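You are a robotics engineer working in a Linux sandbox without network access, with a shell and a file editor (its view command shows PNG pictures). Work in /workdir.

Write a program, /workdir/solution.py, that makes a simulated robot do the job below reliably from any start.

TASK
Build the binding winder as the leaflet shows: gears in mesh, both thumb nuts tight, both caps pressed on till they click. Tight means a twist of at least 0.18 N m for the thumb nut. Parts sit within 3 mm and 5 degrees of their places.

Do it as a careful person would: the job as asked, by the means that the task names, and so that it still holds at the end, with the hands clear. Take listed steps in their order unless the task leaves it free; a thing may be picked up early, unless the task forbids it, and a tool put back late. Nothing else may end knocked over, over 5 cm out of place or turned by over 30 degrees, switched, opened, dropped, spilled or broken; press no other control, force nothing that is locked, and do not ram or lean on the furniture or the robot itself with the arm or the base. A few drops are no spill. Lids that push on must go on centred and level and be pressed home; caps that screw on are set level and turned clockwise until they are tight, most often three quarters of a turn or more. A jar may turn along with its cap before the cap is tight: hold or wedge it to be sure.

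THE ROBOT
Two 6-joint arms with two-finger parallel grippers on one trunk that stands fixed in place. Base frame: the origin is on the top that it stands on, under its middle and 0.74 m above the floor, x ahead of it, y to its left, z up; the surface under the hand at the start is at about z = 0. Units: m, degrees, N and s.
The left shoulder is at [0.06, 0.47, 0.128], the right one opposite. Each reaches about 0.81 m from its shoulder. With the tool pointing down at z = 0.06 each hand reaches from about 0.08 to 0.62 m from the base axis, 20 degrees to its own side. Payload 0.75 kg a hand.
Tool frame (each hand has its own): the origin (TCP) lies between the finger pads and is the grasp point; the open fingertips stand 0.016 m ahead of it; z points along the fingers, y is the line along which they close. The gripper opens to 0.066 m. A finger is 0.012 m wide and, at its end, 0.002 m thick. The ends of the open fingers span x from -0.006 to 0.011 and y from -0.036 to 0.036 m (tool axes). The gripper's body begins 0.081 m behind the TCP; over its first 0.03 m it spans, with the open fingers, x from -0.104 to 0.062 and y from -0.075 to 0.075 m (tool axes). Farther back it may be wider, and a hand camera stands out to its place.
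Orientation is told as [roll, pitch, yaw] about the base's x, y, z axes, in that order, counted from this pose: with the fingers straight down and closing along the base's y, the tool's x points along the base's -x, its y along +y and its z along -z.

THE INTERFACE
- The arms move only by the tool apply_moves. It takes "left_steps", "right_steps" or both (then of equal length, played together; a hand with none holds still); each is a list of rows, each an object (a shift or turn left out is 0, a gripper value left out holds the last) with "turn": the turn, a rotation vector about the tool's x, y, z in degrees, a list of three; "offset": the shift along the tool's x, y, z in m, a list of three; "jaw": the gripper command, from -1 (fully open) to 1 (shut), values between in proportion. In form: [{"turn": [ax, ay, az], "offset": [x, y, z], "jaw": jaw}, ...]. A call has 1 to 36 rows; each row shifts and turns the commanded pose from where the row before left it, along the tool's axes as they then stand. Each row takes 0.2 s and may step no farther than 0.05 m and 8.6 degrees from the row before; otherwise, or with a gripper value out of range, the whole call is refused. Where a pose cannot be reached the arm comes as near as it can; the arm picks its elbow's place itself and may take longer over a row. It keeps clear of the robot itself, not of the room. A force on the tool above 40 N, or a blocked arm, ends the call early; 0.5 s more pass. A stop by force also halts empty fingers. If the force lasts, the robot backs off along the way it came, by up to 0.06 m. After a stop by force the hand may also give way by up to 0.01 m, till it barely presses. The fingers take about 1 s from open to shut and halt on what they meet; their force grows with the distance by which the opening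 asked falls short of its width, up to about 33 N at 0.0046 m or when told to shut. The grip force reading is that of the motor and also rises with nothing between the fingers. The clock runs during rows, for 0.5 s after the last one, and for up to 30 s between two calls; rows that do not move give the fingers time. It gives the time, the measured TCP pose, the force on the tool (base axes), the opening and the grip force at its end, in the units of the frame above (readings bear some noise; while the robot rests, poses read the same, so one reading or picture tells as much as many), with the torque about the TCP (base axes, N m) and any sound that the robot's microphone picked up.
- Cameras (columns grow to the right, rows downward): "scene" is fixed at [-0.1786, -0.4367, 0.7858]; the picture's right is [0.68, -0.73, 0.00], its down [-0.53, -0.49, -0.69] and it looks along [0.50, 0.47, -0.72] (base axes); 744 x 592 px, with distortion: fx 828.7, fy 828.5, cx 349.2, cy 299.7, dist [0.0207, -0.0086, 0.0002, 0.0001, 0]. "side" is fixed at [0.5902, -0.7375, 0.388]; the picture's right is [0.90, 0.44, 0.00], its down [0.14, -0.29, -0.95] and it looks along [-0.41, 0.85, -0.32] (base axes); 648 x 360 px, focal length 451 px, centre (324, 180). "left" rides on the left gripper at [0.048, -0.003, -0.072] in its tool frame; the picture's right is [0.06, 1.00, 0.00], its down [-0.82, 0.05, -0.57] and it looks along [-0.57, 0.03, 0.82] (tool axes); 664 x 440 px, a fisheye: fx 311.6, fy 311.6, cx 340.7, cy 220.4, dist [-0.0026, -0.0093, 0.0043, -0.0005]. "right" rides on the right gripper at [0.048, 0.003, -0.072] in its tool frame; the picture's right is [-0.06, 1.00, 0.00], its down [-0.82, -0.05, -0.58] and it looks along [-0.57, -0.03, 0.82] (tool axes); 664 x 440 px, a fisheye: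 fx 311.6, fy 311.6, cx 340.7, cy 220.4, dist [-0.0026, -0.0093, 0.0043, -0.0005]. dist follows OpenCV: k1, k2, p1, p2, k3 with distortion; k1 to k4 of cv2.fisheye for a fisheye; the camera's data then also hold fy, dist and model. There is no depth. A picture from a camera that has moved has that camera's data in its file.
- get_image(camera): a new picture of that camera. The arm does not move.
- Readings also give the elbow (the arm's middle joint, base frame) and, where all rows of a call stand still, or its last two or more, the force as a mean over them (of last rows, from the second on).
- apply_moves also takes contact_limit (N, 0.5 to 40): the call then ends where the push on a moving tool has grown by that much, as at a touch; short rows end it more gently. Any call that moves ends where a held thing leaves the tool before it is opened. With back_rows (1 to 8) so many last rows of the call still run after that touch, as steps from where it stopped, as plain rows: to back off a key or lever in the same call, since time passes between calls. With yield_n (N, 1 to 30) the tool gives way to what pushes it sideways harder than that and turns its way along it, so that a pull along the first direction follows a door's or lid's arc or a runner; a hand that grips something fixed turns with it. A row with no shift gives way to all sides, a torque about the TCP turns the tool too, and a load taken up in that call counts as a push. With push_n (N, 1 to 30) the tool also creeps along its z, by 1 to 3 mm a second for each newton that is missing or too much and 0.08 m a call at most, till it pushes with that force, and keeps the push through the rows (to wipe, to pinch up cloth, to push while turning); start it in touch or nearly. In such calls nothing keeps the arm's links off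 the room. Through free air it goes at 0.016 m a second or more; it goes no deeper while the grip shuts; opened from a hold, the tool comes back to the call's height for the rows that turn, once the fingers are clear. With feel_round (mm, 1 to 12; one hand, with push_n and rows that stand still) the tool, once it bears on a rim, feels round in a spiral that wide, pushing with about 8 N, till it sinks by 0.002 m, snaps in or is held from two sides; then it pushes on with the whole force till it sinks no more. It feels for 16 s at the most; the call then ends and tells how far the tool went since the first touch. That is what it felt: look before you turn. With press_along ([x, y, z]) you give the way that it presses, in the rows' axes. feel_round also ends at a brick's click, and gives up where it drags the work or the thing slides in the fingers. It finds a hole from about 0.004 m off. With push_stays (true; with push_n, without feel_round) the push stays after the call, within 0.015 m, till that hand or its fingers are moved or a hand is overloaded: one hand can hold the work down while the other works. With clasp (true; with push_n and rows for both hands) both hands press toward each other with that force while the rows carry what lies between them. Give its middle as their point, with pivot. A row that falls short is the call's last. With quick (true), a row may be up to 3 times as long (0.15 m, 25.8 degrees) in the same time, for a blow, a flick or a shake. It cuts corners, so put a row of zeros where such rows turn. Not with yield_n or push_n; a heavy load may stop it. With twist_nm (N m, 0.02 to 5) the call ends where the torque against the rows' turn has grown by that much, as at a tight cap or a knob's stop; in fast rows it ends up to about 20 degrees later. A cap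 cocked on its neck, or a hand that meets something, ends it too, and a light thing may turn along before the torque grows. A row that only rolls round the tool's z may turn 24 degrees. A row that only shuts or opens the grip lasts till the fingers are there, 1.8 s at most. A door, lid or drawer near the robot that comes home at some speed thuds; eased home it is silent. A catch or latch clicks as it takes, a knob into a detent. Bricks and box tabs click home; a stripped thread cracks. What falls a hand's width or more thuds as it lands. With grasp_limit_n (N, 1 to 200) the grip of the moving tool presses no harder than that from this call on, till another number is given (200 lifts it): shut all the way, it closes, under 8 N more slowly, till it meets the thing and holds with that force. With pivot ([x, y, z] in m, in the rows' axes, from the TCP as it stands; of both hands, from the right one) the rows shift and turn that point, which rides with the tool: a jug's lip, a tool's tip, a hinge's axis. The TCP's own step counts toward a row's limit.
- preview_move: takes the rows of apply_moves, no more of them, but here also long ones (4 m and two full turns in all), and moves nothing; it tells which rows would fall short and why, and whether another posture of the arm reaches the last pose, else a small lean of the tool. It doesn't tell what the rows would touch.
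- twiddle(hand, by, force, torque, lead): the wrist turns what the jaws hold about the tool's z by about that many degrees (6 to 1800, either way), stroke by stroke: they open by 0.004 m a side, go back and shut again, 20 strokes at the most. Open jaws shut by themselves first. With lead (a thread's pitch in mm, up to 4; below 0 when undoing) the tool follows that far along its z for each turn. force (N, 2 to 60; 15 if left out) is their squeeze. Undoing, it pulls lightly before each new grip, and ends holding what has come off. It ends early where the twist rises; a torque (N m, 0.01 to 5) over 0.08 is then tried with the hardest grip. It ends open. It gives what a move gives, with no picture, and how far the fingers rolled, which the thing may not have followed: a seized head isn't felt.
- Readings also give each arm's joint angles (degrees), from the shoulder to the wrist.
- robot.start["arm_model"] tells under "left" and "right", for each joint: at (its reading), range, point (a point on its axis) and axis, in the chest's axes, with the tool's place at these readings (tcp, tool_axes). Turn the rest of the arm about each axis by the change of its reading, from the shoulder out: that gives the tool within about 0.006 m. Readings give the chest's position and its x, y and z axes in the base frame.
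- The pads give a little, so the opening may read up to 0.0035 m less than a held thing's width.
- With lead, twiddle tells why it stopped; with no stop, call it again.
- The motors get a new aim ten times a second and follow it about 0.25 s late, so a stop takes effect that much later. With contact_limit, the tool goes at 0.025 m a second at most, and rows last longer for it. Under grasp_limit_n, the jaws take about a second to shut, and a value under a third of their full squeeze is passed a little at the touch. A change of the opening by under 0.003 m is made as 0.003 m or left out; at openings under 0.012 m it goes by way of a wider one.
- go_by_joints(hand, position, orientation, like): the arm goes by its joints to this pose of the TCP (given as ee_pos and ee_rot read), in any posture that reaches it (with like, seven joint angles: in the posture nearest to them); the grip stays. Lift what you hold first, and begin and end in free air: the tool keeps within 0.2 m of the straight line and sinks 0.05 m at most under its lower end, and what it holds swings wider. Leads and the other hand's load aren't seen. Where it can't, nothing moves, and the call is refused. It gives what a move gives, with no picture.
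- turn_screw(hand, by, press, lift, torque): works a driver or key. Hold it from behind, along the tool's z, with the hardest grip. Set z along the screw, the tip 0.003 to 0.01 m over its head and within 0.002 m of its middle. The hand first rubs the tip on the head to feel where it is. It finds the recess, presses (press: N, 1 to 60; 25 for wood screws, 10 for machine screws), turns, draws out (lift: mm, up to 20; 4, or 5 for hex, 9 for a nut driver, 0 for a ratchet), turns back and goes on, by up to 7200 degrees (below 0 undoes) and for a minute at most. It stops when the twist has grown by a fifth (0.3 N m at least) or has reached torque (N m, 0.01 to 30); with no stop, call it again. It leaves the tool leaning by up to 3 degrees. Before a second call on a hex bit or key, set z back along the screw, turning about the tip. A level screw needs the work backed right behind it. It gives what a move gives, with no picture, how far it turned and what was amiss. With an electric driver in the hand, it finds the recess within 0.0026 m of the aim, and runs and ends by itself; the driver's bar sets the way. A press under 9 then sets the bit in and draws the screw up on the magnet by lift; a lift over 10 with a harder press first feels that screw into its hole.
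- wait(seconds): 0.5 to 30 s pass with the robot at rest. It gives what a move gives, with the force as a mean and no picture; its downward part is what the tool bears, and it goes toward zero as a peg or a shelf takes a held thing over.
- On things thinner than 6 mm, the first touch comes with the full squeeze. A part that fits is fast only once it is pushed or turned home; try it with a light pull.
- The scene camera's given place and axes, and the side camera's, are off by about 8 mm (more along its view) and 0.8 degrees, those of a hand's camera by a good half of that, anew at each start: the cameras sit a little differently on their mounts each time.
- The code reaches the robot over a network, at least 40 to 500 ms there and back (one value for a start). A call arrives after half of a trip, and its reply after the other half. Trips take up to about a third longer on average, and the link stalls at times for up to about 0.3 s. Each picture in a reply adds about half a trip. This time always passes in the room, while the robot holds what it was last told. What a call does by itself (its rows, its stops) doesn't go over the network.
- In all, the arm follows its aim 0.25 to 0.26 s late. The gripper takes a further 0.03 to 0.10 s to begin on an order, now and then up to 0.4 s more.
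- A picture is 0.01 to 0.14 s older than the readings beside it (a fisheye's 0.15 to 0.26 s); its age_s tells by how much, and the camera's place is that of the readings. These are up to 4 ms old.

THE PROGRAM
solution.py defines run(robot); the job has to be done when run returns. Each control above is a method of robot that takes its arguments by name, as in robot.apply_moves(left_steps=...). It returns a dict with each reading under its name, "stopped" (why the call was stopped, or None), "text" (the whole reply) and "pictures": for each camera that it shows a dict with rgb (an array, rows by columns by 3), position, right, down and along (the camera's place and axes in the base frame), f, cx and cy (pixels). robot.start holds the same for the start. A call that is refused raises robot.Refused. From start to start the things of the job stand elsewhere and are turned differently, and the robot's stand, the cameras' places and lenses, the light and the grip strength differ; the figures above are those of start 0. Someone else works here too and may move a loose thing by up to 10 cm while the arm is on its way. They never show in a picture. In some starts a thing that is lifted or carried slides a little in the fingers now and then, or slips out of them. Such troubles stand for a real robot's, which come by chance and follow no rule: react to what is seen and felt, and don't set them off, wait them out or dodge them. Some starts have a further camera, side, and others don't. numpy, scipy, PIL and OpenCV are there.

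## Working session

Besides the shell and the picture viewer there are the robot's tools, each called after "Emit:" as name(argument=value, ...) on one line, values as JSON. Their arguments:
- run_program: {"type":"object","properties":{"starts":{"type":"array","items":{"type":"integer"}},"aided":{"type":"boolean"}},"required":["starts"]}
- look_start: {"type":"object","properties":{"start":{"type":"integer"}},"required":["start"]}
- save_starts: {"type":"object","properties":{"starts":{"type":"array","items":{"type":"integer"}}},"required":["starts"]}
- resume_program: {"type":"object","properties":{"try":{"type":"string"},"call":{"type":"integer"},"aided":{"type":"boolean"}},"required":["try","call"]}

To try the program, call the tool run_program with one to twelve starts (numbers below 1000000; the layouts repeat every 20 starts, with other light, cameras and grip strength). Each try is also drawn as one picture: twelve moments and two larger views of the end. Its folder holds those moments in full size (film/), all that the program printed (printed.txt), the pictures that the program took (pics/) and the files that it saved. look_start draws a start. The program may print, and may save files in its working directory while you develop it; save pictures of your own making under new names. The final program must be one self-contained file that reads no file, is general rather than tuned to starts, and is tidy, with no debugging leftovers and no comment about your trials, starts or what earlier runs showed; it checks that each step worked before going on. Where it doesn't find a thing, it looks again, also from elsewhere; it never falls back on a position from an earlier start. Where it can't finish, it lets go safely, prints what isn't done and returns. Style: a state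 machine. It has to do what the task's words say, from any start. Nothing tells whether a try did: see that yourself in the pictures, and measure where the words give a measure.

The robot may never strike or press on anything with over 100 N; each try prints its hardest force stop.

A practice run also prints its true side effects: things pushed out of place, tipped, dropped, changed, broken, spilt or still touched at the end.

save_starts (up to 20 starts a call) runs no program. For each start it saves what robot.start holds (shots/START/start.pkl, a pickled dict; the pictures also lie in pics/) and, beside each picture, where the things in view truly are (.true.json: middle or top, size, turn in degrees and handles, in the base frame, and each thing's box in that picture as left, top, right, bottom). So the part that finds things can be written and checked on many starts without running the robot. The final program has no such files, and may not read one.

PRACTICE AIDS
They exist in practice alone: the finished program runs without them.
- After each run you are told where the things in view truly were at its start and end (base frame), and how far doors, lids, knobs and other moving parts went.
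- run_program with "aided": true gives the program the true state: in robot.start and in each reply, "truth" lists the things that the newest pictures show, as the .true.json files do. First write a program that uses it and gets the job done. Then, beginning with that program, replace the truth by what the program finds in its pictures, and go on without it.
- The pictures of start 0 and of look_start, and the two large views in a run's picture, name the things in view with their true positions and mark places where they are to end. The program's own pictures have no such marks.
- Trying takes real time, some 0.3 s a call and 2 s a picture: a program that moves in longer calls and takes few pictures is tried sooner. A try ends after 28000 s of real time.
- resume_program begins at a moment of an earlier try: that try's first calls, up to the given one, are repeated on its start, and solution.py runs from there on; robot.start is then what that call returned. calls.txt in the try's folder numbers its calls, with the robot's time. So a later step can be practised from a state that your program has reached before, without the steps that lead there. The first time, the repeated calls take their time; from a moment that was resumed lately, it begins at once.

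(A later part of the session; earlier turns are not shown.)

```bash
cd /workdir; cat src/67_search.py src/70_plan.py
```

```text
# ---------------------------------------------------------------- finding the parts

class Finder:
    """Spots a part by a painted circle seen from above, then lays its whole shape on the pictures."""
    CELL = 2 * MM

    def __init__(self, scene):
        self.scene = scene

    def hints(self, part, view):
        """Scores and pixels of the likeliest places of the part's mark."""
        across, along = np.arange(-0.3, 0.24, self.CELL), span(0.52, self.CELL)
        cells = np.stack(np.broadcast_arrays(across[:, None], along, part.mark[2] + part.raised[0] + 9 * MM), -1)
        places = apply(self.scene.board.pose, cells)
        pixels = view.pixels(places)
        sight = view.pose[:3, 3] - places
        seen = np.float32(view.within(view.free, pixels) & (unit(sight)[..., 2] > 0.5) & (norm(sight) < 0.45))
        edginess, paint = (view.sample(image, pixels) * seen for image in (view.edginess(), view.paint(part.paint)))

        def round_about(values, radius):
            steps = span(radius + 2 * self.CELL, self.CELL)
            ring = ramp(np.abs(np.hypot(steps[:, None], steps) - radius), self.CELL, 0)
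            return cv2.filter2D(values, -1, np.float32(ring / ring.sum()))
        rim, inside = part.mark_radii
        score = round_about(edginess, rim) * round_about(paint, inside) * (1 - 0.8 * round_about(edginess, rim + 7 * MM))
        peaks = (score == cv2.dilate(score, np.ones((11, 11), np.uint8))) & (score > 0.08)
        peaks[peaks] = self.scene.unhidden(places[peaks] + UP * 4 * MM, view.pose[:3, 3], part, self.scene.base)
        return sorted(zip(score[peaks], map(tuple, pixels[peaks])), reverse=True)[:4]

    def supports(self, part, place):
        """The planes that a part near this place may rest on: the board, the table, both at the board's rim,
        or a large flat thing."""
        board, half = self.scene.board.pose, BOARD.prisms[0].half
        local = apply(inv(board), place)[:2]
        side = np.argmax(np.abs(local) - half)
        beyond, out = abs(local[side]) - half[side], np.eye(3)[side] * np.sign(local[side])
        planes = [board @ shift(UP * (BOARD.height + rise)) for rise in part.raised if beyond < 20 * MM]
        if beyond > part.mark_radii[0] - 12 * MM:
            planes.append(board)
        if -20 * MM - part.solid.reach + part.mark_radii[0] < beyond < part.solid.reach + 12 * MM:
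            rim = board @ shift(out * half[side] + UP * BOARD.height)
            planes += list(rim @ spin(np.cross(UP, out), np.array([10, 15, 20, 26, 32]) * DEG))
        for thing in self.scene.known(part):
            slab = thing.solid.prisms[0]
            if slab.reach > 0.1 and slab.outside(apply(inv(thing.pose), place)[:2]) < 20 * MM:
                planes.append(thing.pose @ shift(UP * slab.z1))
        base = self.scene.base.pose
        if norm(apply(inv(base), place)[:2] - part.seat[:2]) < 50 * MM:
            planes += [base @ shift(UP * (part.seat[2] + height)) for height in part.stops()]
        return planes

    def settled(self, part, T):
        """The pose laid flat on the level support that it nearly rests on, if there is one."""
        for plane in self.supports(part, apply(T, part.mark)):
            if tilt_of(plane) < DEG and tilt_of(T) < 5 * DEG and abs(plane[2, 3] - T[2, 3]) < 1.5 * MM:
                return upright((*T[:2, 3], plane[2, 3]), yaw_of(T))
        return T

    def best_guess(self, part, view, starts, reach, ways=None):
        """The best of these poses, each shifted about along two ways, or else on its support."""
        offsets = lattice(span(reach, 1.5 * MM), span(reach, 1.5 * MM))
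        offsets = shift(offsets[np.argsort(norm(offsets))] @ (starts[0, :3, :2] if ways is None else ways).T)
        blur = np.clip(round(0.6 * MM * view.focal[0] / norm((view.pose - starts[0])[:3, 3])), 1, 2)
        best, most = None, -np.inf
        for start in starts:
            edges = part.solid.edges(apply(inv(start), view.pose[:3, 3]))
            scores = view.match(edges, inv(view.pose) @ offsets @ start, blur)
            if scores.max() > most:
                best, most = offsets[np.argmax(scores)] @ start, scores.max()
        return best

    def fit(self, part, views, guess, prior=None, reaches=(6, 3, 2)):
        """Fits the part to the views; notes how well its paint shows in the first, and how much of it does."""
        if prior is None:
            prior = stiffness((0.2, 0.2, 4), (4, 4, 0.3)) if tilt_of(guess) < 3 * DEG else stiffness(3, (4, 4, 1.5))
        source = self.scene.in_sight(part, guess)
        fit = Fit([(view, view.pose, source) for view in views], guess, prior, reaches)
        view = views[0]
        pixels = view.pixels(apply(fit.pose, part.mark + circle(part.mark_radii[1])))
        fit.paint = np.mean(view.sample(view.paint(part.paint), pixels[view.within(view.free, pixels)]).tolist() or 0)
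        fit.shown = fit.count / len(part.solid.edges(apply(inv(fit.pose), view.pose[:3, 3])))
        fit.worth = fit.hits.sum() / (fit.count + 10) - 0.02 * (tilt_of(fit.pose) > 3 * DEG)
        return fit

    def examine(self, part, view, pixel):
        """Fits the part with its mark at this pixel, on each support."""
        for plane in self.supports(part, view.on_level(pixel, part.mark[2] + 9 * MM)):
            camera = inv(plane) @ view.pose
            ray = camera[:3, :3] @ view.rays(pixel)
            mark = camera[:3, 3] + ray * (part.mark[2] - camera[2, 3]) / ray[2]
            starts = plane @ upright(mark, np.array(part.trial_yaws)) @ shift(-part.mark)
            yield self.fit(part, [view], self.best_guess(part, view, starts, 3 * MM))

    @staticmethod
    def showing(views, T):
        return [view for view in views
                if view.within(view.free, view.pixels(T[:3, 3])) and norm((view.pose - T)[:3, 3]) < 0.42]

    def vacant(self, part, T):
        """Whether the part would find room at this pose, and is not one of the leaflet's drawings."""
        leaflet = self.scene.leaflet
        _, aside, ahead = apply(inv(leaflet.pose), T[:3, 3])
        if ahead < -10 * MM and abs(aside) < LEAFLET.prisms[0].half[1]:
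            return False
        return self.scene.clearance(apply(T, circle(5 * MM, 4) + UP * 6 * MM), part, leaflet) > 2 * MM

    def find(self, part, views):
        """Looks for a part in these views, and notes its pose if it is there."""
        hints = [(score, pixel, number) for number, view in enumerate(views) for score, pixel in self.hints(part, view)]
        found, of_seat = [], self.showing(views, self.scene.base.pose @ shift(part.seat))
        if part.last_seen is not None and of_seat:
            found = [fit for fit in self.on_pin(part, of_seat, part.last_seen) if fit.paint > 0.4 and fit.worth > 0.55]
        for _, pixel, number in sorted(hints, reverse=True)[:12]:
            view = views[number]
            fits = [fit for fit in self.examine(part, view, np.array(pixel))
                    if fit.share > 0.55 and fit.paint > 0.5 and fit.shown > 0.5 and self.vacant(part, fit.pose)]
            for fit in sorted(fits, key=lambda fit: -fit.worth)[:3]:
                others = [other for other in self.showing(views, fit.pose) if other is not view]
                found.append(self.fit(part, [view] + others, fit.pose))
                say("  candidate", fit.pose[:3, 3] / MM, tilt_of(fit.pose) / DEG, "%.2f %.2f" % (fit.share, found[-1].worth), len(others))
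            if sum(fit.worth > 0.65 for fit in found) > 2:
                break
        best = max(found, key=lambda fit: fit.worth, default=None)
        if best is None or best.worth < 0.5:
            return False
        part.put(self.settled(part, best.pose))
        self.vote(part, self.showing(views, best.pose))
        return True

    def follow(self, part, view, reach):
        """Refits a part that should lie within reach of where it was; tells whether it does."""
        starts = part.pose @ spin(UP, np.array(part.near_yaws))
        fit = max((self.fit(part, [view], guess) for guess in (part.pose, self.best_guess(part, view, starts, reach))),
                  key=lambda fit: fit.worth)
        say("follow %.2f %.1f" % (fit.share, fit.paint), fit.count, nudge_of(inv(part.pose) @ fit.pose) / spreads(1, 1))
        return self.accept(part, fit, part.carrier)

    @staticmethod
    def accept(part, fit, carrier):
        believable = fit.worth > (0.7 if fit.paint < 0.4 else 0.52 if part.paint == "white" else 0.42)
        if believable:
            part.put(fit.pose, carrier)
        return believable

    def follow_held(self, part, view):
        """Refits a part in the fingers, where it may have slid and swung."""
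        hand, was = part.carrier.pose, part.pose
        firm, loose = stiffness((part.sway, part.sway, 3), (1.5, 1.5, 0.3)), stiffness(4, 3)
        fits = [self.fit(part, [view], was, firm, (5, 3, 2)), self.fit(part, [view], was, loose, (12, 6, 3, 2))]
        if max(fit.worth for fit in fits) < 0.6:
            swung = hand @ shift(FINGERTIP) @ spin(Y, span(24, 6) * DEG) @ shift(-FINGERTIP) @ part.local
            fits.append(self.fit(part, [view], self.best_guess(part, view, swung, 12 * MM, hand[:3, ::2][:, :2]), loose))
        fits[0].worth += 0.05
        fit = max(fits, key=lambda fit: fit.worth)
        say("held", *("%.2f" % f.worth for f in fits), "p%.1f" % fit.paint, nudge_of(inv(hand) @ fit.pose @ inv(part.local))[:3] / DEG, (inv(hand) @ fit.pose - part.local)[:3, 3] / MM)
        return self.accept(part, fit, part.carrier)

    def on_pin(self, part, views, last):
        """Fits at each height at which the part may have come to rest on its pin, turned as it last was."""
        base = self.scene.base.pose
        starts = [base @ upright(part.seat + UP * height, yaw_of(inv(base) @ last)) for height in part.stops()]
        return [self.fit(part, views, start, stiffness((0.4, 0.4, 4), (0.6, 0.6, 0.1))) for start in starts]

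    def follow_seated(self, part, view):
        """Refits a part on its pin; in doubt it is as high as the hand felt it to be."""
        fits = self.on_pin(part, [view], part.pose)
        fit = max(fits, key=lambda fit: fit.worth + 0.1 * (abs(fit.pose[2, 3] - part.pose[2, 3]) < 1.5 * MM))
        say("on pin", *("%.0f:%.2f" % (h / MM, f.worth) for h, f in zip(part.stops(), fits)), "p%.1f" % fit.paint)
        return self.accept(part, fit, self.scene.base) and part.over_seat(self.scene.base)

    def follow_turn(self, part, view):
        """Keeps a seated part's yaw up to date, for the gears turn when they are touched."""
        if len(part.trial_yaws) > 1 and not isinstance(part, Plate) and norm((view.pose - part.pose)[:3, 3]) < 0.2:
            prior = stiffness((0.01, 0.01, 4), (0.3, 0.3, 0.01))
            fit = max((self.fit(part, [view], start, prior, (4, 2)) for start in part.pose @ spin(UP, np.array(part.near_yaws))),
                      key=lambda fit: fit.worth)
            if fit.worth > 0.5:
                say("  turned", part.name, yaw_of(inv(part.pose) @ fit.pose) / DEG, "%.2f" % fit.worth) if abs(yaw_of(inv(part.pose) @ fit.pose)) > 1.5 * DEG else 0
                part.put(part.pose @ spin(UP, yaw_of(inv(part.pose) @ fit.pose)), part.carrier)

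    def vote(self, thing, views):
        """Decides between turns that look alike but for one telltale feature."""
        if thing.telltale is None or not views:
            return
        poses, scores = thing.pose @ spin(UP, np.array(thing.lookalikes)), []
        for T in poses:
            sight = self.scene.in_sight(thing, T, thing.telltale)
            fit = Fit([(view, view.pose, sight) for view in views], T, stiffness(0.1, 0.1), (2,))
            scores.append(np.sum(fit.merit / (1 + (fit.miss / 0.7) ** 2)) / (fit.count + 5))
        say("vote", thing.name, np.array(scores) * 10)
        scores[0] += 0.02
        thing.put(poses[np.argmax(scores)], thing.carrier)


# ---------------------------------------------------------------- planning

class Move(typing.NamedTuple):
    """An arm, its tool's pose in the part's frame, and where the part is to go."""
    arm: Arm
    grasp: np.ndarray
    goal: np.ndarray
    to_seat: bool


class Planner:
    def __init__(self, scene, arms):
        self.scene, self.arms = scene, arms
        self.shunned = []

    def effort(self, arm, tools, lift=UP * 45 * MM):
        """Grows as the arm comes to be stretched or twisted, and near poses that have failed it; endless where it
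        cannot work or lift."""
        q = arm.calibration.joints(tools) / DEG
        cost = (np.maximum(55 - q[..., 2], 0) / 15) ** 2 + (q[..., 3] / 50) ** 2 + (q[..., 5] / 130) ** 2
        able = (arm.room(tools) > 2 * DEG) & (arm.room(shift(lift) @ tools) > 0)
        for other, tool in self.shunned:
            if other is arm:
                offset = nudge_of(inv(tool) @ tools)
                cost = cost + 8 * ((norm(offset[..., :3]) < 22 * DEG) & (norm(offset[..., 3:]) < 20 * MM))
        return np.where(able, cost, np.inf)

    def crowding(self, part, place, grasp):
        """Grows as the open hand comes near other things when it takes or leaves the part at this place."""
        hand = apply(place @ grasp, hand_points(part.opening()))
        free = [self.scene.clearance(hand + place[:3, 2] * up * MM, part) for up in (3, 12, 25, 45)]
        if min(free) < 1.5 * MM:
            return np.inf
        return (max(12 * MM - min(free[1:]), 0) / (4 * MM)) ** 2 + 30 * (min(free) < 4.2 * MM)

    def best_goal(self, arm, part, grasp, goals, bound=np.inf):
        """The goal that is easiest with this grasp, and its cost, if that is below the bound."""
        best, efforts = None, 2 * self.effort(arm, goals @ grasp)
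        for choice in np.argsort(efforts):
            if efforts[choice] >= bound:
                break
            cost = efforts[choice] + self.crowding(part, goals[choice], grasp)
            if cost < bound:
                best, bound = goals[choice], cost
        return best, bound

    def leg(self, part, start, goals, to_seat):
        """The easiest way to take the part from one place to one of the goals with a single grasp."""
        grasps, leans = part.grasps(part.leans)
        best, least = None, np.inf
        for arm in self.arms:
            takings = (leans / (15 * DEG)) ** 2 + self.effort(arm, start @ grasps, start[:3, 2] * part.headroom())
            hopes = takings + 2 * self.effort(arm, goals @ grasps[:, None]).min(1)
            for index in np.argsort(hopes):
                if hopes[index] >= least:
                    break
                taking = takings[index] + self.crowding(part, start, grasps[index])
                if taking < least:
                    goal, cost = self.best_goal(arm, part, grasps[index], goals, least - taking)
                    if goal is not None:
                        best, least = Move(arm, grasps[index], goal, to_seat), taking + cost
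        return best, least

    def spots(self, part, nearness):
        """Upright poses at free places on the board, the nearest places first."""
        places = apply(self.scene.board.pose, lattice(span(120, 15), span(330, 30), (12,)) * MM)
        ring = circle(part.solid.reach + 12 * MM)
        outline = np.vstack([ring, ring / 2, np.zeros(3)]) + UP * 11 * MM
        for place in places[np.argsort(nearness(places))]:
            if self.scene.clearance(outline + place, part) > 10 * MM:
                yield upright(place, np.arange(12) * np.pi / 6)

    def route(self, part):
        """The next move: straight to the seat where that is easy, else to a spot where it can be taken anew."""
        def reach_of_both(places):
            return np.max([norm((places - arm.chain.points[1])[:, :2]) for arm in self.arms], 0)
        seats = part.seats(self.scene.base)
        best, least = self.leg(part, part.pose, seats, True)
        if least < 10:
            return best
        for spot in itertools.islice(self.spots(part, reach_of_both), 0, 18, 3):
            first, cost = self.leg(part, part.pose, spot, False)
            if first and cost + 5 < least:
                cost += 5 + self.leg(part, first.goal, seats, True)[1]
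                if cost < least:
                    best, least = first, cost
        if best is None:
            raise Trouble(f"found no way to bring the {part.name} to its place")
        return best

    def nearby_spot(self, arm):
        """A free place where the arm can put down what it holds."""
        part = arm.load
        for spot in itertools.islice(self.spots(part, lambda places: norm(places - part.pose[:3, 3])), 60):
            goal = self.best_goal(arm, part, inv(part.local), spot, 8)[0]
            if goal is not None:
                return goal
        raise Trouble(f"found no place to put the {part.name} down")

    def from_above(self, part):
        """The arm and the grasp that best work on a seated part with the fingers straight down."""
        grasps = part.grasps((0,))[0]
        seat = self.scene.base.pose @ shift(part.seat)
        costs = np.array([self.effort(arm, seat @ grasps) for arm in self.arms])
        if np.isinf(costs.min()):
            raise Trouble(f"cannot get at the {part.name} from above")
        arm, index = np.unravel_index(np.argmin(costs), costs.shape)
        return self.arms[arm], seat @ grasps[index]

    def way(self, arm, goal, gap):
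        """Tool poses up, across and down to a goal. A load goes as low as is safe, an empty hand above all parts."""
        start, load = arm.tool, arm.load
        points = hand_points(gap)
        lowest = min(start[2, 3], goal[2, 3])
        if load:
            points = np.vstack([points, apply(load.local, load.corners())])
        elif norm((goal - start)[:2, 3]) > 40 * MM:
            lowest = max(lowest, 0.11)
        paths = [np.concatenate([[start], across]) for across in (arm.sweep(start, goal), arm.swing(start, goal))]
        for margin, level, path in itertools.product((14 * MM, 6 * MM), np.arange(lowest, 0.26, 12 * MM), paths):
            path = arm.raised(path, level)
            dense = np.linspace(apply(path[:-1], points), apply(path[1:], points), 3)
            if arm.room(path).min() > -2 * DEG and self.scene.clearance(dense, load) > margin:
                return np.concatenate([arm.line(start, path[0], 15 * MM), path[1:], arm.line(path[-1], goal, 15 * MM)])
        raise Trouble(f"found no free way for the {arm.side} hand")
```

```bash
cd /workdir; cat src/30_view.py src/40_parts.py; cat dev.py; cat dv/rec.py dv/dbg.py; cat build.sh ln.sh
```

```text
# ---------------------------------------------------------------- pictures

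class View:
    """One picture with its lens and with the camera's pose in the base frame."""

    def __init__(self, picture):
        self.rgb = cv2.GaussianBlur(np.asarray(picture["rgb"], np.float32), (0, 0), 0.6)
        self.focal = np.array([picture["f"], picture.get("fy", picture["f"])])
        self.centre = np.array([picture["cx"], picture["cy"]])
        self.fisheye = picture.get("model") == "fisheye"
        self.dist = np.asarray(picture.get("dist", np.zeros(5)), float)
        self.pose = frame([picture["right"], picture["down"], picture["along"]], picture["position"])
        rows, columns = np.indices(self.rgb.shape[:2])
        self.clear = np.zeros(self.rgb.shape[:2], bool)
        self.clear[3:-3, 3:-3] = True
        if self.fisheye:
            self.clear &= np.hypot(columns - self.centre[0], rows - self.centre[1]) < 1.05 * self.focal[0]
        self.free = self.clear.copy()
        self.oriented = False
        self.cast = np.ones(3, np.float32)
        self.cache = {}

    def stretch(self, angle):
        k, a = self.dist, angle * angle
        return 1 + a * (k[0] + a * (k[1] + a * (k[2] + a * k[3])))

    def project(self, points):
        """Pixels of points that are given in the camera's frame."""
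        xy, z = points[..., :2], points[..., 2]
        if self.fisheye:
            radius = norm(xy) + 1e-12
            angle = np.minimum(np.arctan2(radius, z), 1.6)
            return self.centre + self.focal * xy * (angle * self.stretch(angle) / radius)[..., None]
        xy = xy / np.maximum(z, 1e-3)[..., None]
        square = np.minimum(dot(xy, xy), 1.0)[..., None]
        return self.centre + self.focal * xy * (1 + square * (self.dist[0] + square * self.dist[1]))

    def pixels(self, points):
        """Pixels of points that are given in the base frame."""
        return self.project(apply(inv(self.pose), points))

    def rays(self, pixels):
        """Lines of sight in the camera's frame."""
        xy = (np.asarray(pixels, float) - self.centre) / self.focal
        bent = norm(xy) + 1e-12
        angle = bent
        for _ in range(4):
            angle = bent / (self.stretch(angle) if self.fisheye else
                            1 + angle ** 2 * (self.dist[0] + angle ** 2 * self.dist[1]))
        angle = angle if self.fisheye else np.arctan(angle)
        return np.concatenate([xy * (np.sin(angle) / bent)[..., None], np.cos(angle)[..., None]], -1)

    def on_level(self, pixels, z):
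        """Where the lines of sight meet the level z."""
        rays = self.rays(pixels) @ self.pose[:3, :3].T
        return self.pose[:3, 3] + rays * ((z - self.pose[2, 3]) / np.minimum(rays[..., 2], -1e-3))[..., None]

    @staticmethod
    def sample(image, pixels):
        flat = np.float32(pixels).reshape(-1, 2)
        padded = np.pad(flat, ((0, -len(flat) % 256 + 256), (0, 0))).reshape(-1, 256, 2)
        values = cv2.remap(image, padded, None, cv2.INTER_LINEAR, borderMode=cv2.BORDER_REPLICATE)
        return values.reshape((-1,) + image.shape[2:])[:len(flat)].reshape(pixels.shape[:-1] + image.shape[2:])

    @staticmethod
    def within(mask, pixels):
        column = np.clip(np.rint(pixels[..., 0]), 0, mask.shape[1] - 1).astype(int)
        row = np.clip(np.rint(pixels[..., 1]), 0, mask.shape[0] - 1).astype(int)
        return mask[row, column]

    def trace(self, edges):
        """Pixels and outward unit normals of edges that are given in the camera's frame."""
        pixels = self.project(edges.points)
        along = unit(self.project(edges.points + 1e-4 * edges.along) - pixels)
        normals = along[..., ::-1] * (1, -1)
        flip = dot(normals, self.project(edges.points + 1e-4 * edges.out) - pixels) < 0
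        return pixels, np.where(flip[..., None], -normals, normals)

    def slopes(self, blur):
        """The colours' slopes along columns and rows, scaled so that a step gives its height."""
        if blur not in self.cache:
            smooth = cv2.GaussianBlur(np.log(self.rgb + 25), (0, 0), blur) * (0.3 * blur)
            self.cache[blur] = [cv2.Sobel(smooth, -1, 1, 0), cv2.Sobel(smooth, -1, 0, 1)]
        return self.cache[blur]

    def edginess(self):
        if "edges" not in self.cache:
            across, down = self.slopes(1)
            self.cache["edges"] = cv2.GaussianBlur(np.tanh(np.hypot(norm(across), norm(down)) / 0.25), (0, 0), 1.0)
        return self.cache["edges"]

    def paint(self, name):
        """How much each pixel looks like a paint, from 0 to 1."""
        if name not in self.cache:
            red, green, blue = np.moveaxis(self.rgb / self.cast + 8, 2, 0)
            light = green / np.percentile(green[self.free], 70)
            tint = np.maximum(np.abs(np.log(red / green)), np.abs(np.log(blue / green)))
            tests = {"red": (ramp(red / green, 1.4, 1.7), ramp(blue / green, 0.6, 0.8)),
                     "yellow": (ramp(blue / green, 0.68, 0.5), ramp(red / green, 1.65, 1.45)),
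                     "green": (ramp(green / red, 1.15, 1.35), ramp(green / blue, 1.0, 1.15)),
                     "black": (ramp(light, 0.75, 0.55), ramp(tint, 0.45, 0.3)),
                     "white": (ramp(light, 0.5, 0.7), ramp(tint, 0.33, 0.2))}[name]
            self.cache[name] = np.float32(np.minimum(*tests))
        return self.cache[name]

    def match(self, edges, poses, blur):
        """Scores a model's edges at each of many poses, all near the first, in the camera's frame."""
        normals = self.trace(edges.moved(poses[0]))[1]
        pixels = self.project(apply(poses, edges.points))
        across, down = (self.sample(slope, pixels) for slope in self.slopes(blur))
        step = across * normals[:, :1] + down * normals[:, 1:]
        askew = norm(across * normals[:, 1:] - down * normals[:, :1])
        height = np.where(edges.kind == Edges.DARK, step.mean(2) * 1.7, norm(step)) - askew
        seen = self.within(self.free, pixels) * edges.weight
        return (np.tanh(height / 0.4) * seen).sum(1) / (seen.sum(1) + 0.15 * len(edges) + 1e-9)

    def probe(self, pixels, normals, kind, reach):
        """Looks across each edge; gives the offsets and merits of the best few marks on that line."""
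        step = 0.5 if reach <= 8 else 1.0
        offsets = np.arange(-reach - 4 * step, reach + 4.1 * step, step)
        line = pixels[:, None] + offsets[:, None] * normals[:, None]
        aside = (normals[:, ::-1] * (1, -1))[:, None]
        profile = sum(self.sample(self.rgb, line + k * aside) for k in (-1, 0, 1)) / 3 + 25
        profile /= profile.mean((1, 2), keepdims=True)
        slope = (profile[:, 4:-2] - profile[:, 2:-4]) / (2 * step)
        grey = profile.mean(2)
        dip = np.minimum(grey[:, :-6], grey[:, 6:]) * 0.5 + (grey[:, :-6] + grey[:, 6:]) * 0.25 - grey[:, 3:-3]
        strength = np.choose(kind[:, None], [norm(slope) / 0.06, dip / 0.012, slope.mean(2) / 0.04])
        left, middle, right = strength[:, :-2], strength[:, 1:-1], strength[:, 2:]
        peak = np.where((middle > left) & (middle >= right) & (middle > 0.25), middle, 0.0)
        peak[(kind[:, None] == Edges.LINE) & (peak > 12)] = 0.0
        best = np.argsort(-peak, 1)[:, :4]
        left, middle, right, peak = (np.take_along_axis(a, best, 1) for a in (left, middle, right, peak))
        fine = 0.5 * (left - right) / np.minimum(left + right - 2 * middle, -1e-9)
        return offsets[4:-4][best] + step * np.clip(fine, -1, 1), peak ** 2 / (1 + peak ** 2) * (1 + peak) ** 0.25


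class Fit:
    """A pose found by laying a model's edges on the pictures' edges."""

    def __init__(self, sights, start, prior, reaches=(8, 4, 2), centre=None):
        """`sights` pairs each view with the camera's pose and with a function that gives the model's edges for
        an eye. The pose is drawn towards `centre` as hard as the information matrix `prior` says."""
        self.pose = start
        centre = start if centre is None else centre
        for reach in reaches:
            marks = [self.collect(view, camera, source, reach) for view, camera, source in sights]
            for scale in np.geomspace(0.7 * reach, max(0.25 * reach, 0.6), 5):
                self.information, push = prior.copy(), prior @ nudge_of(inv(self.pose) @ centre)
                for mark in marks:
                    slope, miss, weight = self.compare(*mark, scale)[:3]
                    weight = weight / max(0.8, 0.5 * scale) ** 2
                    self.information += (slope * weight[:, None]).T @ slope
                    push += slope.T @ (weight * miss)
                self.pose = self.pose @ nudge(np.linalg.solve(self.information, push))
        _, self.miss, _, self.merit = map(np.concatenate, zip(*(self.compare(*mark, 0.8) for mark in marks)))
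        self.edges = Edges.join([mark[2] for mark in marks])
        self.hits = (np.abs(self.miss) < 1.0) & (self.merit > 0.15)
        self.count = len(self.hits)
        self.share = self.hits.sum() / max(self.count, 1)

    def collect(self, view, camera, source, reach):
        relative = inv(camera) @ self.pose
        edges = source(inv(relative)[:3, 3])
        pixels, normals = view.trace(edges.moved(relative))
        washed_out = (edges.kind == Edges.LINE) & (view.sample(view.rgb, pixels).min(-1) > 249)
        keep = view.within(view.free, pixels) & ~washed_out
        edges, pixels, normals = edges[keep], pixels[keep], normals[keep]
        offsets, merits = view.probe(pixels, normals, edges.kind, reach)
        return view, camera, edges, normals, dot(pixels, normals)[:, None] + offsets, merits

    def compare(self, view, camera, edges, normals, marks, merits, scale):
        relative = inv(camera) @ self.pose
        points = apply(relative, edges.points)
        place = dot(view.project(points), normals)
        misses = marks - place[:, None]
        best = np.argmax(merits / (1 + (misses / scale) ** 2), 1)[:, None]
        miss, merit = (np.take_along_axis(a, best, 1)[:, 0] for a in (misses, merits))
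        weight = edges.weight * np.minimum(merit, 1.0) / (1 + (miss / scale) ** 2) ** 2
        shift = np.stack([dot(view.project(points + 1e-5 * axis), normals) - place
                          for axis in relative[:3, :3].T], 1) / 1e-5
        return np.c_[np.cross(edges.points, shift), shift], miss, weight, merit

    def spread(self, point=(0, 0, 0)):
        """How unsure the place of one of the model's points is."""
        lever = np.c_[np.cross(np.eye(3), point).T, np.eye(3)]
        return np.sqrt(np.trace(lever @ np.linalg.solve(self.information, lever.T)))



# ---------------------------------------------------------------- the kit, the board and the hand

AXLES = {"large gear": -51.5, "middle gear": 9.0, "small gear": 51.5}
STUDS = (-125.0, 125.0)


def pin(diameter, z0, z1, at):
    """A steel pin with a chamfered tip."""
    return (Disc(diameter, z0, z1 - 1, at=at, rims="s"), Disc(diameter - 2, z1 - 1, z1, at=at, count=10, rims="t"))


def tall_gear(teeth, hub_top, square_top, peg, peg_top):
    return Solid(teeth, Disc(19.6, 10, hub_top, count=32, fillet=0.5),
                 Block(10, 10, hub_top, square_top - 2, counts=(4, 4)),
                 Block(8.2, 8.2, square_top - 2, square_top, counts=(3, 3), rims="T"),
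                 Disc(peg, square_top, peg_top, count=12, fillet=0.8, rims="Ts"))


BOARD = Solid(Block(320, 760, 0, 12, counts=(30, 70), rims="t"))
BASE = Solid(Block(88.6, 288.4, 2, 18, fillet=2, rims="Tb", counts=(20, 50)),
             *(part for y, top in zip(AXLES.values(), (40.2, 46.2, 40.2)) for part in pin(7.8, 18, top, (0, y))),
             *(Disc(17.9, 18, 40.1, at=(0, y), count=20, rims="ts") for y in STUDS),
             *(part for y in STUDS for part in pin(6, 40.1, 58.1, (0, y))))
PLATE = Solid(Block(40, 280.1, 0, 8.2, fillet=0.5, rims="Tb", counts=(10, 45)),
              *(Disc(size, 0, 8.2, at=(0, y), count=count, hole=True) for size, y, count in
                ((7.1, -125, 12), (21.7, -51.5, 24), (9.1, 8.8, 14), (21.7, 51.5, 24), (7.1, 125, 12))))
LARGE_GEAR = tall_gear(Teeth(24, (32.43, 2.72, 35.96, 1.98, 38.61, 0.88), 0, 10, rims="tb"),
                       31.5, 45.3, 3.9, 52)
SMALL_GEAR = tall_gear(Teeth(12, (14.28, 2.7, 17.96, 1.96, 20.48, 0.86), 0, 10, rims="tb"),
                       31.2, 55.3, 5.95, 62)
MIDDLE_GEAR = Solid(Teeth(16, (20.31, 2.68, 23.97, 2.0, 26.63, 0.93), 0, 10, rims="tb"),
                    Disc(20, 10, 20.9, count=32, fillet=0.5), Disc(8.3, 0, 20.9, count=16, hole=True))
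REEL = Solid(Disc(56.1, 0, 2.05, count=48, rims="tb"), Disc(50.8, 2.05, 21.6, count=48, rims="bs"),
             Disc(56.1, 21.6, 23.66, count=48, rims="tb"),
             Block(10.67, 10.67, 0, 23.66, counts=(6, 6), hole=True))
CRANK = Solid(Disc(25.7, 0, 13.4, count=32, fillet=0.6),
              Block(10.6, 10.6, 0, 13.4, counts=(5, 5), hole=True),
              Block(41.4, 13, 0.3, 7.6, at=(30.7, 0), counts=(14, 5), fillet=0.5),
              Disc(17.8, 7.6, 40.8, at=(43.9, 0), count=24, fillet=5.4, rims="Tbs"))
NUT = Solid(Disc(25.9, 0, 15.5, count=40, fillet=0.94))
CRANK_CAP = Solid(Disc(18.6, 0, 12.8, count=40, fillet=1.3))
REEL_CAP = Solid(Disc(27.7, 0, 12.9, count=40, fillet=1.2))
STICKS = Solid(*(Block(64, 9, -12, 0, at=(0, y)) for y in (-85, 85)))
LEAFLET = Solid(Block(315, 500, -30, 0, at=(157.5, 0), rims=""))
LEAFLET_SLOPE = 57 * DEG
TRUNK_RADIUS = 60 * MM


def grid_lines():
    """The board's printed grid, sampled between its crossings."""
    groups = []
    for along, across, length, width in ((X, Y, 150, 370), (Y, X, 370, 150)):
        lines, marks = span(width, 20), span(length, 20)
        spots = lattice(np.r_[marks - 7, marks + 7], lines) * MM
        points = spots[:, :1] * along + spots[:, 1:] * across + UP * BOARD.height
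        groups.append(Edges(points, np.tile(along, (len(points), 1)), np.tile(across, (len(points), 1)), Edges.LINE, 0.5))
    return Edges.join(groups)


GRID = grid_lines()

# A finger's edges in the tool's frame, y counted from its pad: two ends, the way out, samples.
FINGER_EDGES = (((-1.65, 0.2, 13.86), (-10.77, 2.71, -10.89), (-1, -1, 0), 16),
                ((-11.68, 2.95, -13.44), (-20.19, 5.27, -36.94), (-1, -1, 0), 14),
                ((7.99, 0.1, 15.51), (0.5, 0.0, 15.31), (0, -1, 1), 10),
                ((9.06, 3.07, 13.0), (18.41, 23.65, -33.98), (1, 0, 0), 28),
                ((7.9, 5.82, -33.12), (9.82, 6.97, -43.42), (-1, 0, 0), 10),
                ((12.19, 7.04, -45.81), (17.92, 7.7, -51.87), (-1, 0, -1), 10),
                ((16.0, 7.76, -56.16), (6.01, 7.88, -56.07), (0, 0, 1), 12),
                ((-3.7, 13.89, -17.21), (-9.84, 21.18, -34.84), (1, 1, 0), 12))
FINGER_OUTLINE = np.array([[-32, 6, -60], [-21, 4, -37], [-2.6, -0.3, 16], [9, -0.3, 16], [10, 2.5, 16], [21, 25, -36],
                           [28, 26, -44], [31, 30, -49], [31, 120, -49], [0, 120, -75], [-32, 60, -75]]) * MM
FINGERTIP = np.array([3.0, 0.0, 15.5]) * MM
WIDE_OPEN = 66 * MM


def both_fingers(points, gap):
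    return [(points + Y * gap / 2) * (1, side, 1) for side in (-1, 1)]


def finger_edges(gap):
    groups = []
    for a, b, out, count in FINGER_EDGES:
        lines = np.linspace(a, b, count) * MM
        for points, way in zip(both_fingers(lines, gap), both_fingers(np.tile(out, (count, 1)), 0)):
            groups.append(Edges(points, np.tile(unit(points[1] - points[0]), (count, 1)), unit(way), Edges.DARK))
    return Edges.join(groups)


def hand_points(gap):
    """Points on the fingers, the gripper's body and its cameras, for keeping them clear of things."""
    tip, root = np.array([[[-2, 0, 15.5], [9, 0, 15.5], [9, 3, 15.5], [-2, 3, 15.5]],
                          [[-24, 6, -45], [21, 6, -45], [21, 30, -45], [-24, 30, -45]]]) * MM
    finger = np.linspace(tip, root, 9).reshape(-1, 3)
    body = np.vstack([lattice(span(30, 30), span(75, 25), (-65, -100)), lattice((45, 62), span(15, 15), (-62, -90)),
                      lattice((-104, -70), span(28, 28), (-85, -140)), lattice(span(35, 35), span(35, 35), (-200,))])
    return np.vstack(both_fingers(finger, gap) + [body * MM])

import glob,pickle,sys,time,json
for _f in sorted(glob.glob('/workdir/src/*.py')): exec(compile(open(_f).read(),_f,'exec'))
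from mont import mont
np.set_printoptions(precision=2,suppress=True,linewidth=200)
def rpy2R(r): return Rotation.from_euler('xyz',r,degrees=True).as_matrix()@FINGERS_DOWN
def six(T): x=nudge_of(T); return np.r_[x[:3]/DEG,x[3:]/MM]
def draw(view,edges_cam,im=None,k=1,col=(255,0,255),crop=None):
    if im is None: im=cv2.resize(view.rgb[...,::-1].astype(np.uint8),None,fx=k,fy=k,interpolation=cv2.INTER_CUBIC)
    px,n=view.trace(edges_cam)
    for p,q in zip(px,n):
        if not view.within(view.clear,p): continue
        t=q[::-1]*(1,-1)*0.5
        a=((p+.5-t)*k-.5)*16;b=((p+.5+t)*k-.5)*16
        cv2.line(im,tuple(a.astype(int)),tuple(b.astype(int)),col if view.within(view.free,p) else (120,120,120),1,cv2.LINE_AA,4)
    return im
def plot(series,w=600,h=330,title=''):
    im=np.full((h,w,3),255,np.uint8);A=np.vstack([np.c_[x,y] for x,y in series]);lo=A.min(0);hi=A.max(0)+1e-9
    for (x,y),c in zip(series,[(200,0,0),(0,0,220),(0,150,0),(0,0,0),(200,0,200),(0,160,200)]*9):
        P=np.int32(np.c_[40+(np.array(x)-lo[0])/(hi[0]-lo[0])*(w-50),h-20-(np.array(y)-lo[1])/(hi[1]-lo[1])*(h-40)])
        cv2.polylines(im,[P],False,c,1,cv2.LINE_AA);[cv2.circle(im,tuple(map(int,p)),2,c,-1) for p in P]
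    for t,p in((f'{hi[1]:.2f}',(0,28)),(f'{lo[1]:.2f}',(0,h-20)),(f'{lo[0]:.2f}',(40,h-4)),(f'{hi[0]:.2f}',(w-60,h-4)),(title,(200,12))):cv2.putText(im,t,p,0,.42,(0,0,0),1,cv2.LINE_AA)
    return im
def load(run):
    f=glob.glob(f'/workdir/runs/{run}*/log.pkl') if not str(run).startswith('/') else [run]
    D=pickle.load(open(f[0],'rb'))
    return D
def unpack(r):
    r=dict(r)
    if r.get('pictures'): r['pictures']={c:dict(p,rgb=cv2.imdecode(np.frombuffer(p['rgb'],np.uint8),1)) for c,p in r['pictures'].items()}
    return r
def readpose(r,side): return pose(rpy2R(r[side+'_ee_rot']),r[side+'_ee_pos'])
def joint_log(D,side):
    st=D['log'][0][2];ch=Chain(st['arm_model'][side],frame(st['chest axes'],st['chest position']));C=readpose(st,side);out=[]
    for i,(n,kw,r) in enumerate(D['log']):
        if n=='apply_moves' and side+'_steps' in kw:
            for row in kw[side+'_steps']: C=C@pose(turn(np.array(row.get('turn',[0,0,0]))*DEG),row.get('offset',[0,0,0]))
            out.append((i,len(kw[side+'_steps']),ch.inverse(C)/DEG,ch.inverse(readpose(r,side))/DEG,r))
    return out
class Halt(BaseException): pass
def replay(run,upto,patch=None,keep=12):
    """re-executes that run's own solution.py on its logged replies, up to (and including) call `upto`; gives its globals and Worker"""
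    import gc,os
    folder=glob.glob(f'/workdir/runs/{run}*')[0];D=pickle.load(open(folder+'/log.pkl','rb'));G={'__name__':'old'}
    exec(compile(open(folder+'/solution.py').read(),'old','exec'),G);G['pack']=lambda r:r
    class Rb:
        class Refused(Exception):pass
        start=unpack(D['log'][0][2]);i=0
        def __getattr__(s,n):
            def f(**kw):
                s.i+=1
                if s.i>upto or s.i>=len(D['log']): raise Halt
                assert D['log'][s.i][0]==n,(s.i,n,D['log'][s.i][0]);return unpack(D['log'][s.i][2])
            return f
    views={};pic=G['Arm'].picture;rb=Rb()
    def picture(a):
        v=pic(a);views[rb.i]=v
        if len(views)>keep: views.pop(min(views))
        return v
    G['Arm'].picture=picture;G['RR']=R=G['Rec'](rb)
    if patch:patch(G)
    J=G['Job'](R)
    try:J.run()
    except Halt:pass
    return G,J,views,D
def crop(G,W,v,things,k=3,c=None,w=220,h=147):
    im=None
    for t,col in things: im=draw(v,t.edges(v.pose[:3,3]).moved(inv(v.pose)),im,k,col)
    p=v.pixels(c).astype(int);x=np.clip(p[0]-w//2,0,664-w);y=np.clip(p[1]-h//2,0,440-h);return im[y*k:(y+h)*k,x*k:(x+w)*k]

def tr(D,i,name):
    "newest truth entries of that name at call i"
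    for k in range(i,-1,-1):
        T=[t for t in D['log'][k][2].get('truth') or [] if t['name']==name]
        if T:return [(np.round(np.array(t['centre'])*1000).astype(int).tolist(),t['yaw'],t['tilt']) for t in T]

# ======== dev harness
import pickle, time, traceback
np.set_printoptions(precision=2, suppress=True, linewidth=200)
def six(T): x=nudge_of(T); return np.r_[x[:3]/DEG,x[3:]/MM]
def pack(r):
    r=dict(r)
    if r.get('pictures'): r['pictures']={c:dict(p,rgb=cv2.imencode('.png',p['rgb'])[1].tobytes()) for c,p in r['pictures'].items()}
    return r
class Rec:
    def __init__(s,robot):
        s._r=robot;s.start=robot.start;s.Refused=robot.Refused;s.log=[('start',{},pack(robot.start))];s.truth={};s.notes=[];s.t={}
        s.see(robot.start)
    def see(s,r):
        for t in r.get('truth') or []: s.truth[(t['name'],round(t['centre'][1],1) if t['name']=='thumb nut' and 0 else 0)]=t
        if r.get('truth'): s.last_truth=r['truth']
    def __getattr__(s,name):
        f=getattr(s._r,name)
        def g(**kw):
            t=time.time();r=f(**kw);a=s.t.setdefault(name,[0,0.]);a[0]+=1;a[1]+=time.time()-t
            s.log.append((name,kw,pack(r)));s.see(r);return r
        return g
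    def save(s):
        pickle.dump(dict(log=s.log,notes=s.notes),open('log.pkl','wb'))
        print('calls',{k:(a,round(b)) for k,(a,b) in s.t.items()},'cpu %.0f'%time.process_time())
LINES=[]
def say(*w): LINES.append('%d '%(len(RR.log)-1)+' '.join(('%.1f'%x if isinstance(x,float) else str(np.round(x,1)) if isinstance(x,np.ndarray) else str(x)) for x in w))
def exp(R): Job(R).run()
def run(robot):
    global RR
    RR=R=Rec(robot)
    try: exp(R)
    except Exception: say(traceback.format_exc());print('CRASH',traceback.format_exc()[-300:])
    open('lines.txt','w').write('\n'.join(LINES));R.save()
#!/bin/bash
# usage: build.sh [extra dev files...]
cd /workdir; cat src/*.py "$@" > solution.py; python3 -m py_compile solution.py && wc -l solution.py
#!/bin/bash
sed -e 's/  */ /g; s/\[ /[/g; s/\. / /g; s/ \]/]/g; s/\.\]/]/g; s/-0 /0 /g; s/ True$//; s/ {}//' /workdir/runs/$1*/lines.txt | cut -c1-${2:-260}
```

```bash
cd /workdir; ./ln.sh 015_start52 140 | grep -E "stroke|slow|final|==|check" | sed -n 18,60p
```

```text
112 == check small gear 219.0
113 check [0 -0.1 0.4 0.2 0.2 0] False
113 == choose small gear 219.0
113 == plan bridge plate 219.0
113 == pick bridge plate 219.0
123 == mount bridge plate 235.7
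140 == check bridge plate 263.1
141 check [0.1 0 0.3 -0.2 0.7 -0] False
141 == choose bridge plate 263.1
141 == plan thumb nut 263.1
141 == pick thumb nut 263.1
157 == mount thumb nut 294.6
169 == check thumb nut 314.7
170 check [0.1 0 0 0.3 0.3 5.8] False
170 == fasten thumb nut 314.7
178 stroke 319.4 2.1 24.0 False [0.9 -0.2 5.5]
185 stroke 319.5 6.9 24.3 False [0.2 0.4 6.1]
195 stroke 320.6 6.5 25.0 False [0.2 -0.4 6.8]
202 stroke 318.9 5.2 25.0 False [0.4 0.1 7.3]
209 stroke 319.6 1.4 25.3 False [0.6 -0.3 7.2]
217 stroke 319.3 3.0 25.3 False [0.9 -0.2 5.7]
225 stroke 287.0 -19.7 24.8 True [0.8 0.2 7.3]
238 slow 39.5 3.3 24.5
239 final 43.9 8.1
241 == check thumb nut 474.1
242 check [0.1 -0.1 0 0.1 0.1 0]
242 == choose thumb nut 474.1
242 == plan thumb nut 474.1
242 == pick thumb nut 474.1
250 == mount thumb nut 491.2
263 == check thumb nut 510.9
264 check [-0.1 0.1 0.1 0.3 0.7 5.8] False
264 == fasten thumb nut 510.9
274 stroke -319.2 0.6 24.0 False [0.9 0.6 5.9]
283 stroke -319.4 6.4 25.0 False [1.3 0.7 8.1]
290 stroke -320.3 -5.3 25.0 False [0.4 1.7 7.1]
299 stroke -319.3 5.2 25.0 False [2.2 0.5 6]
306 stroke -319.1 1.6 25.3 False [1.6 1.2 6]
313 stroke -319.9 2.5 25.0 False [1.8 0.6 5.8]
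320 stroke -287.4 -14.9 25.0 True [2.5 1.5 6.1]
327 slow -14.9 -7.4 25.3
328 final -17.6 25.4
330 == check thumb nut 656.0
```

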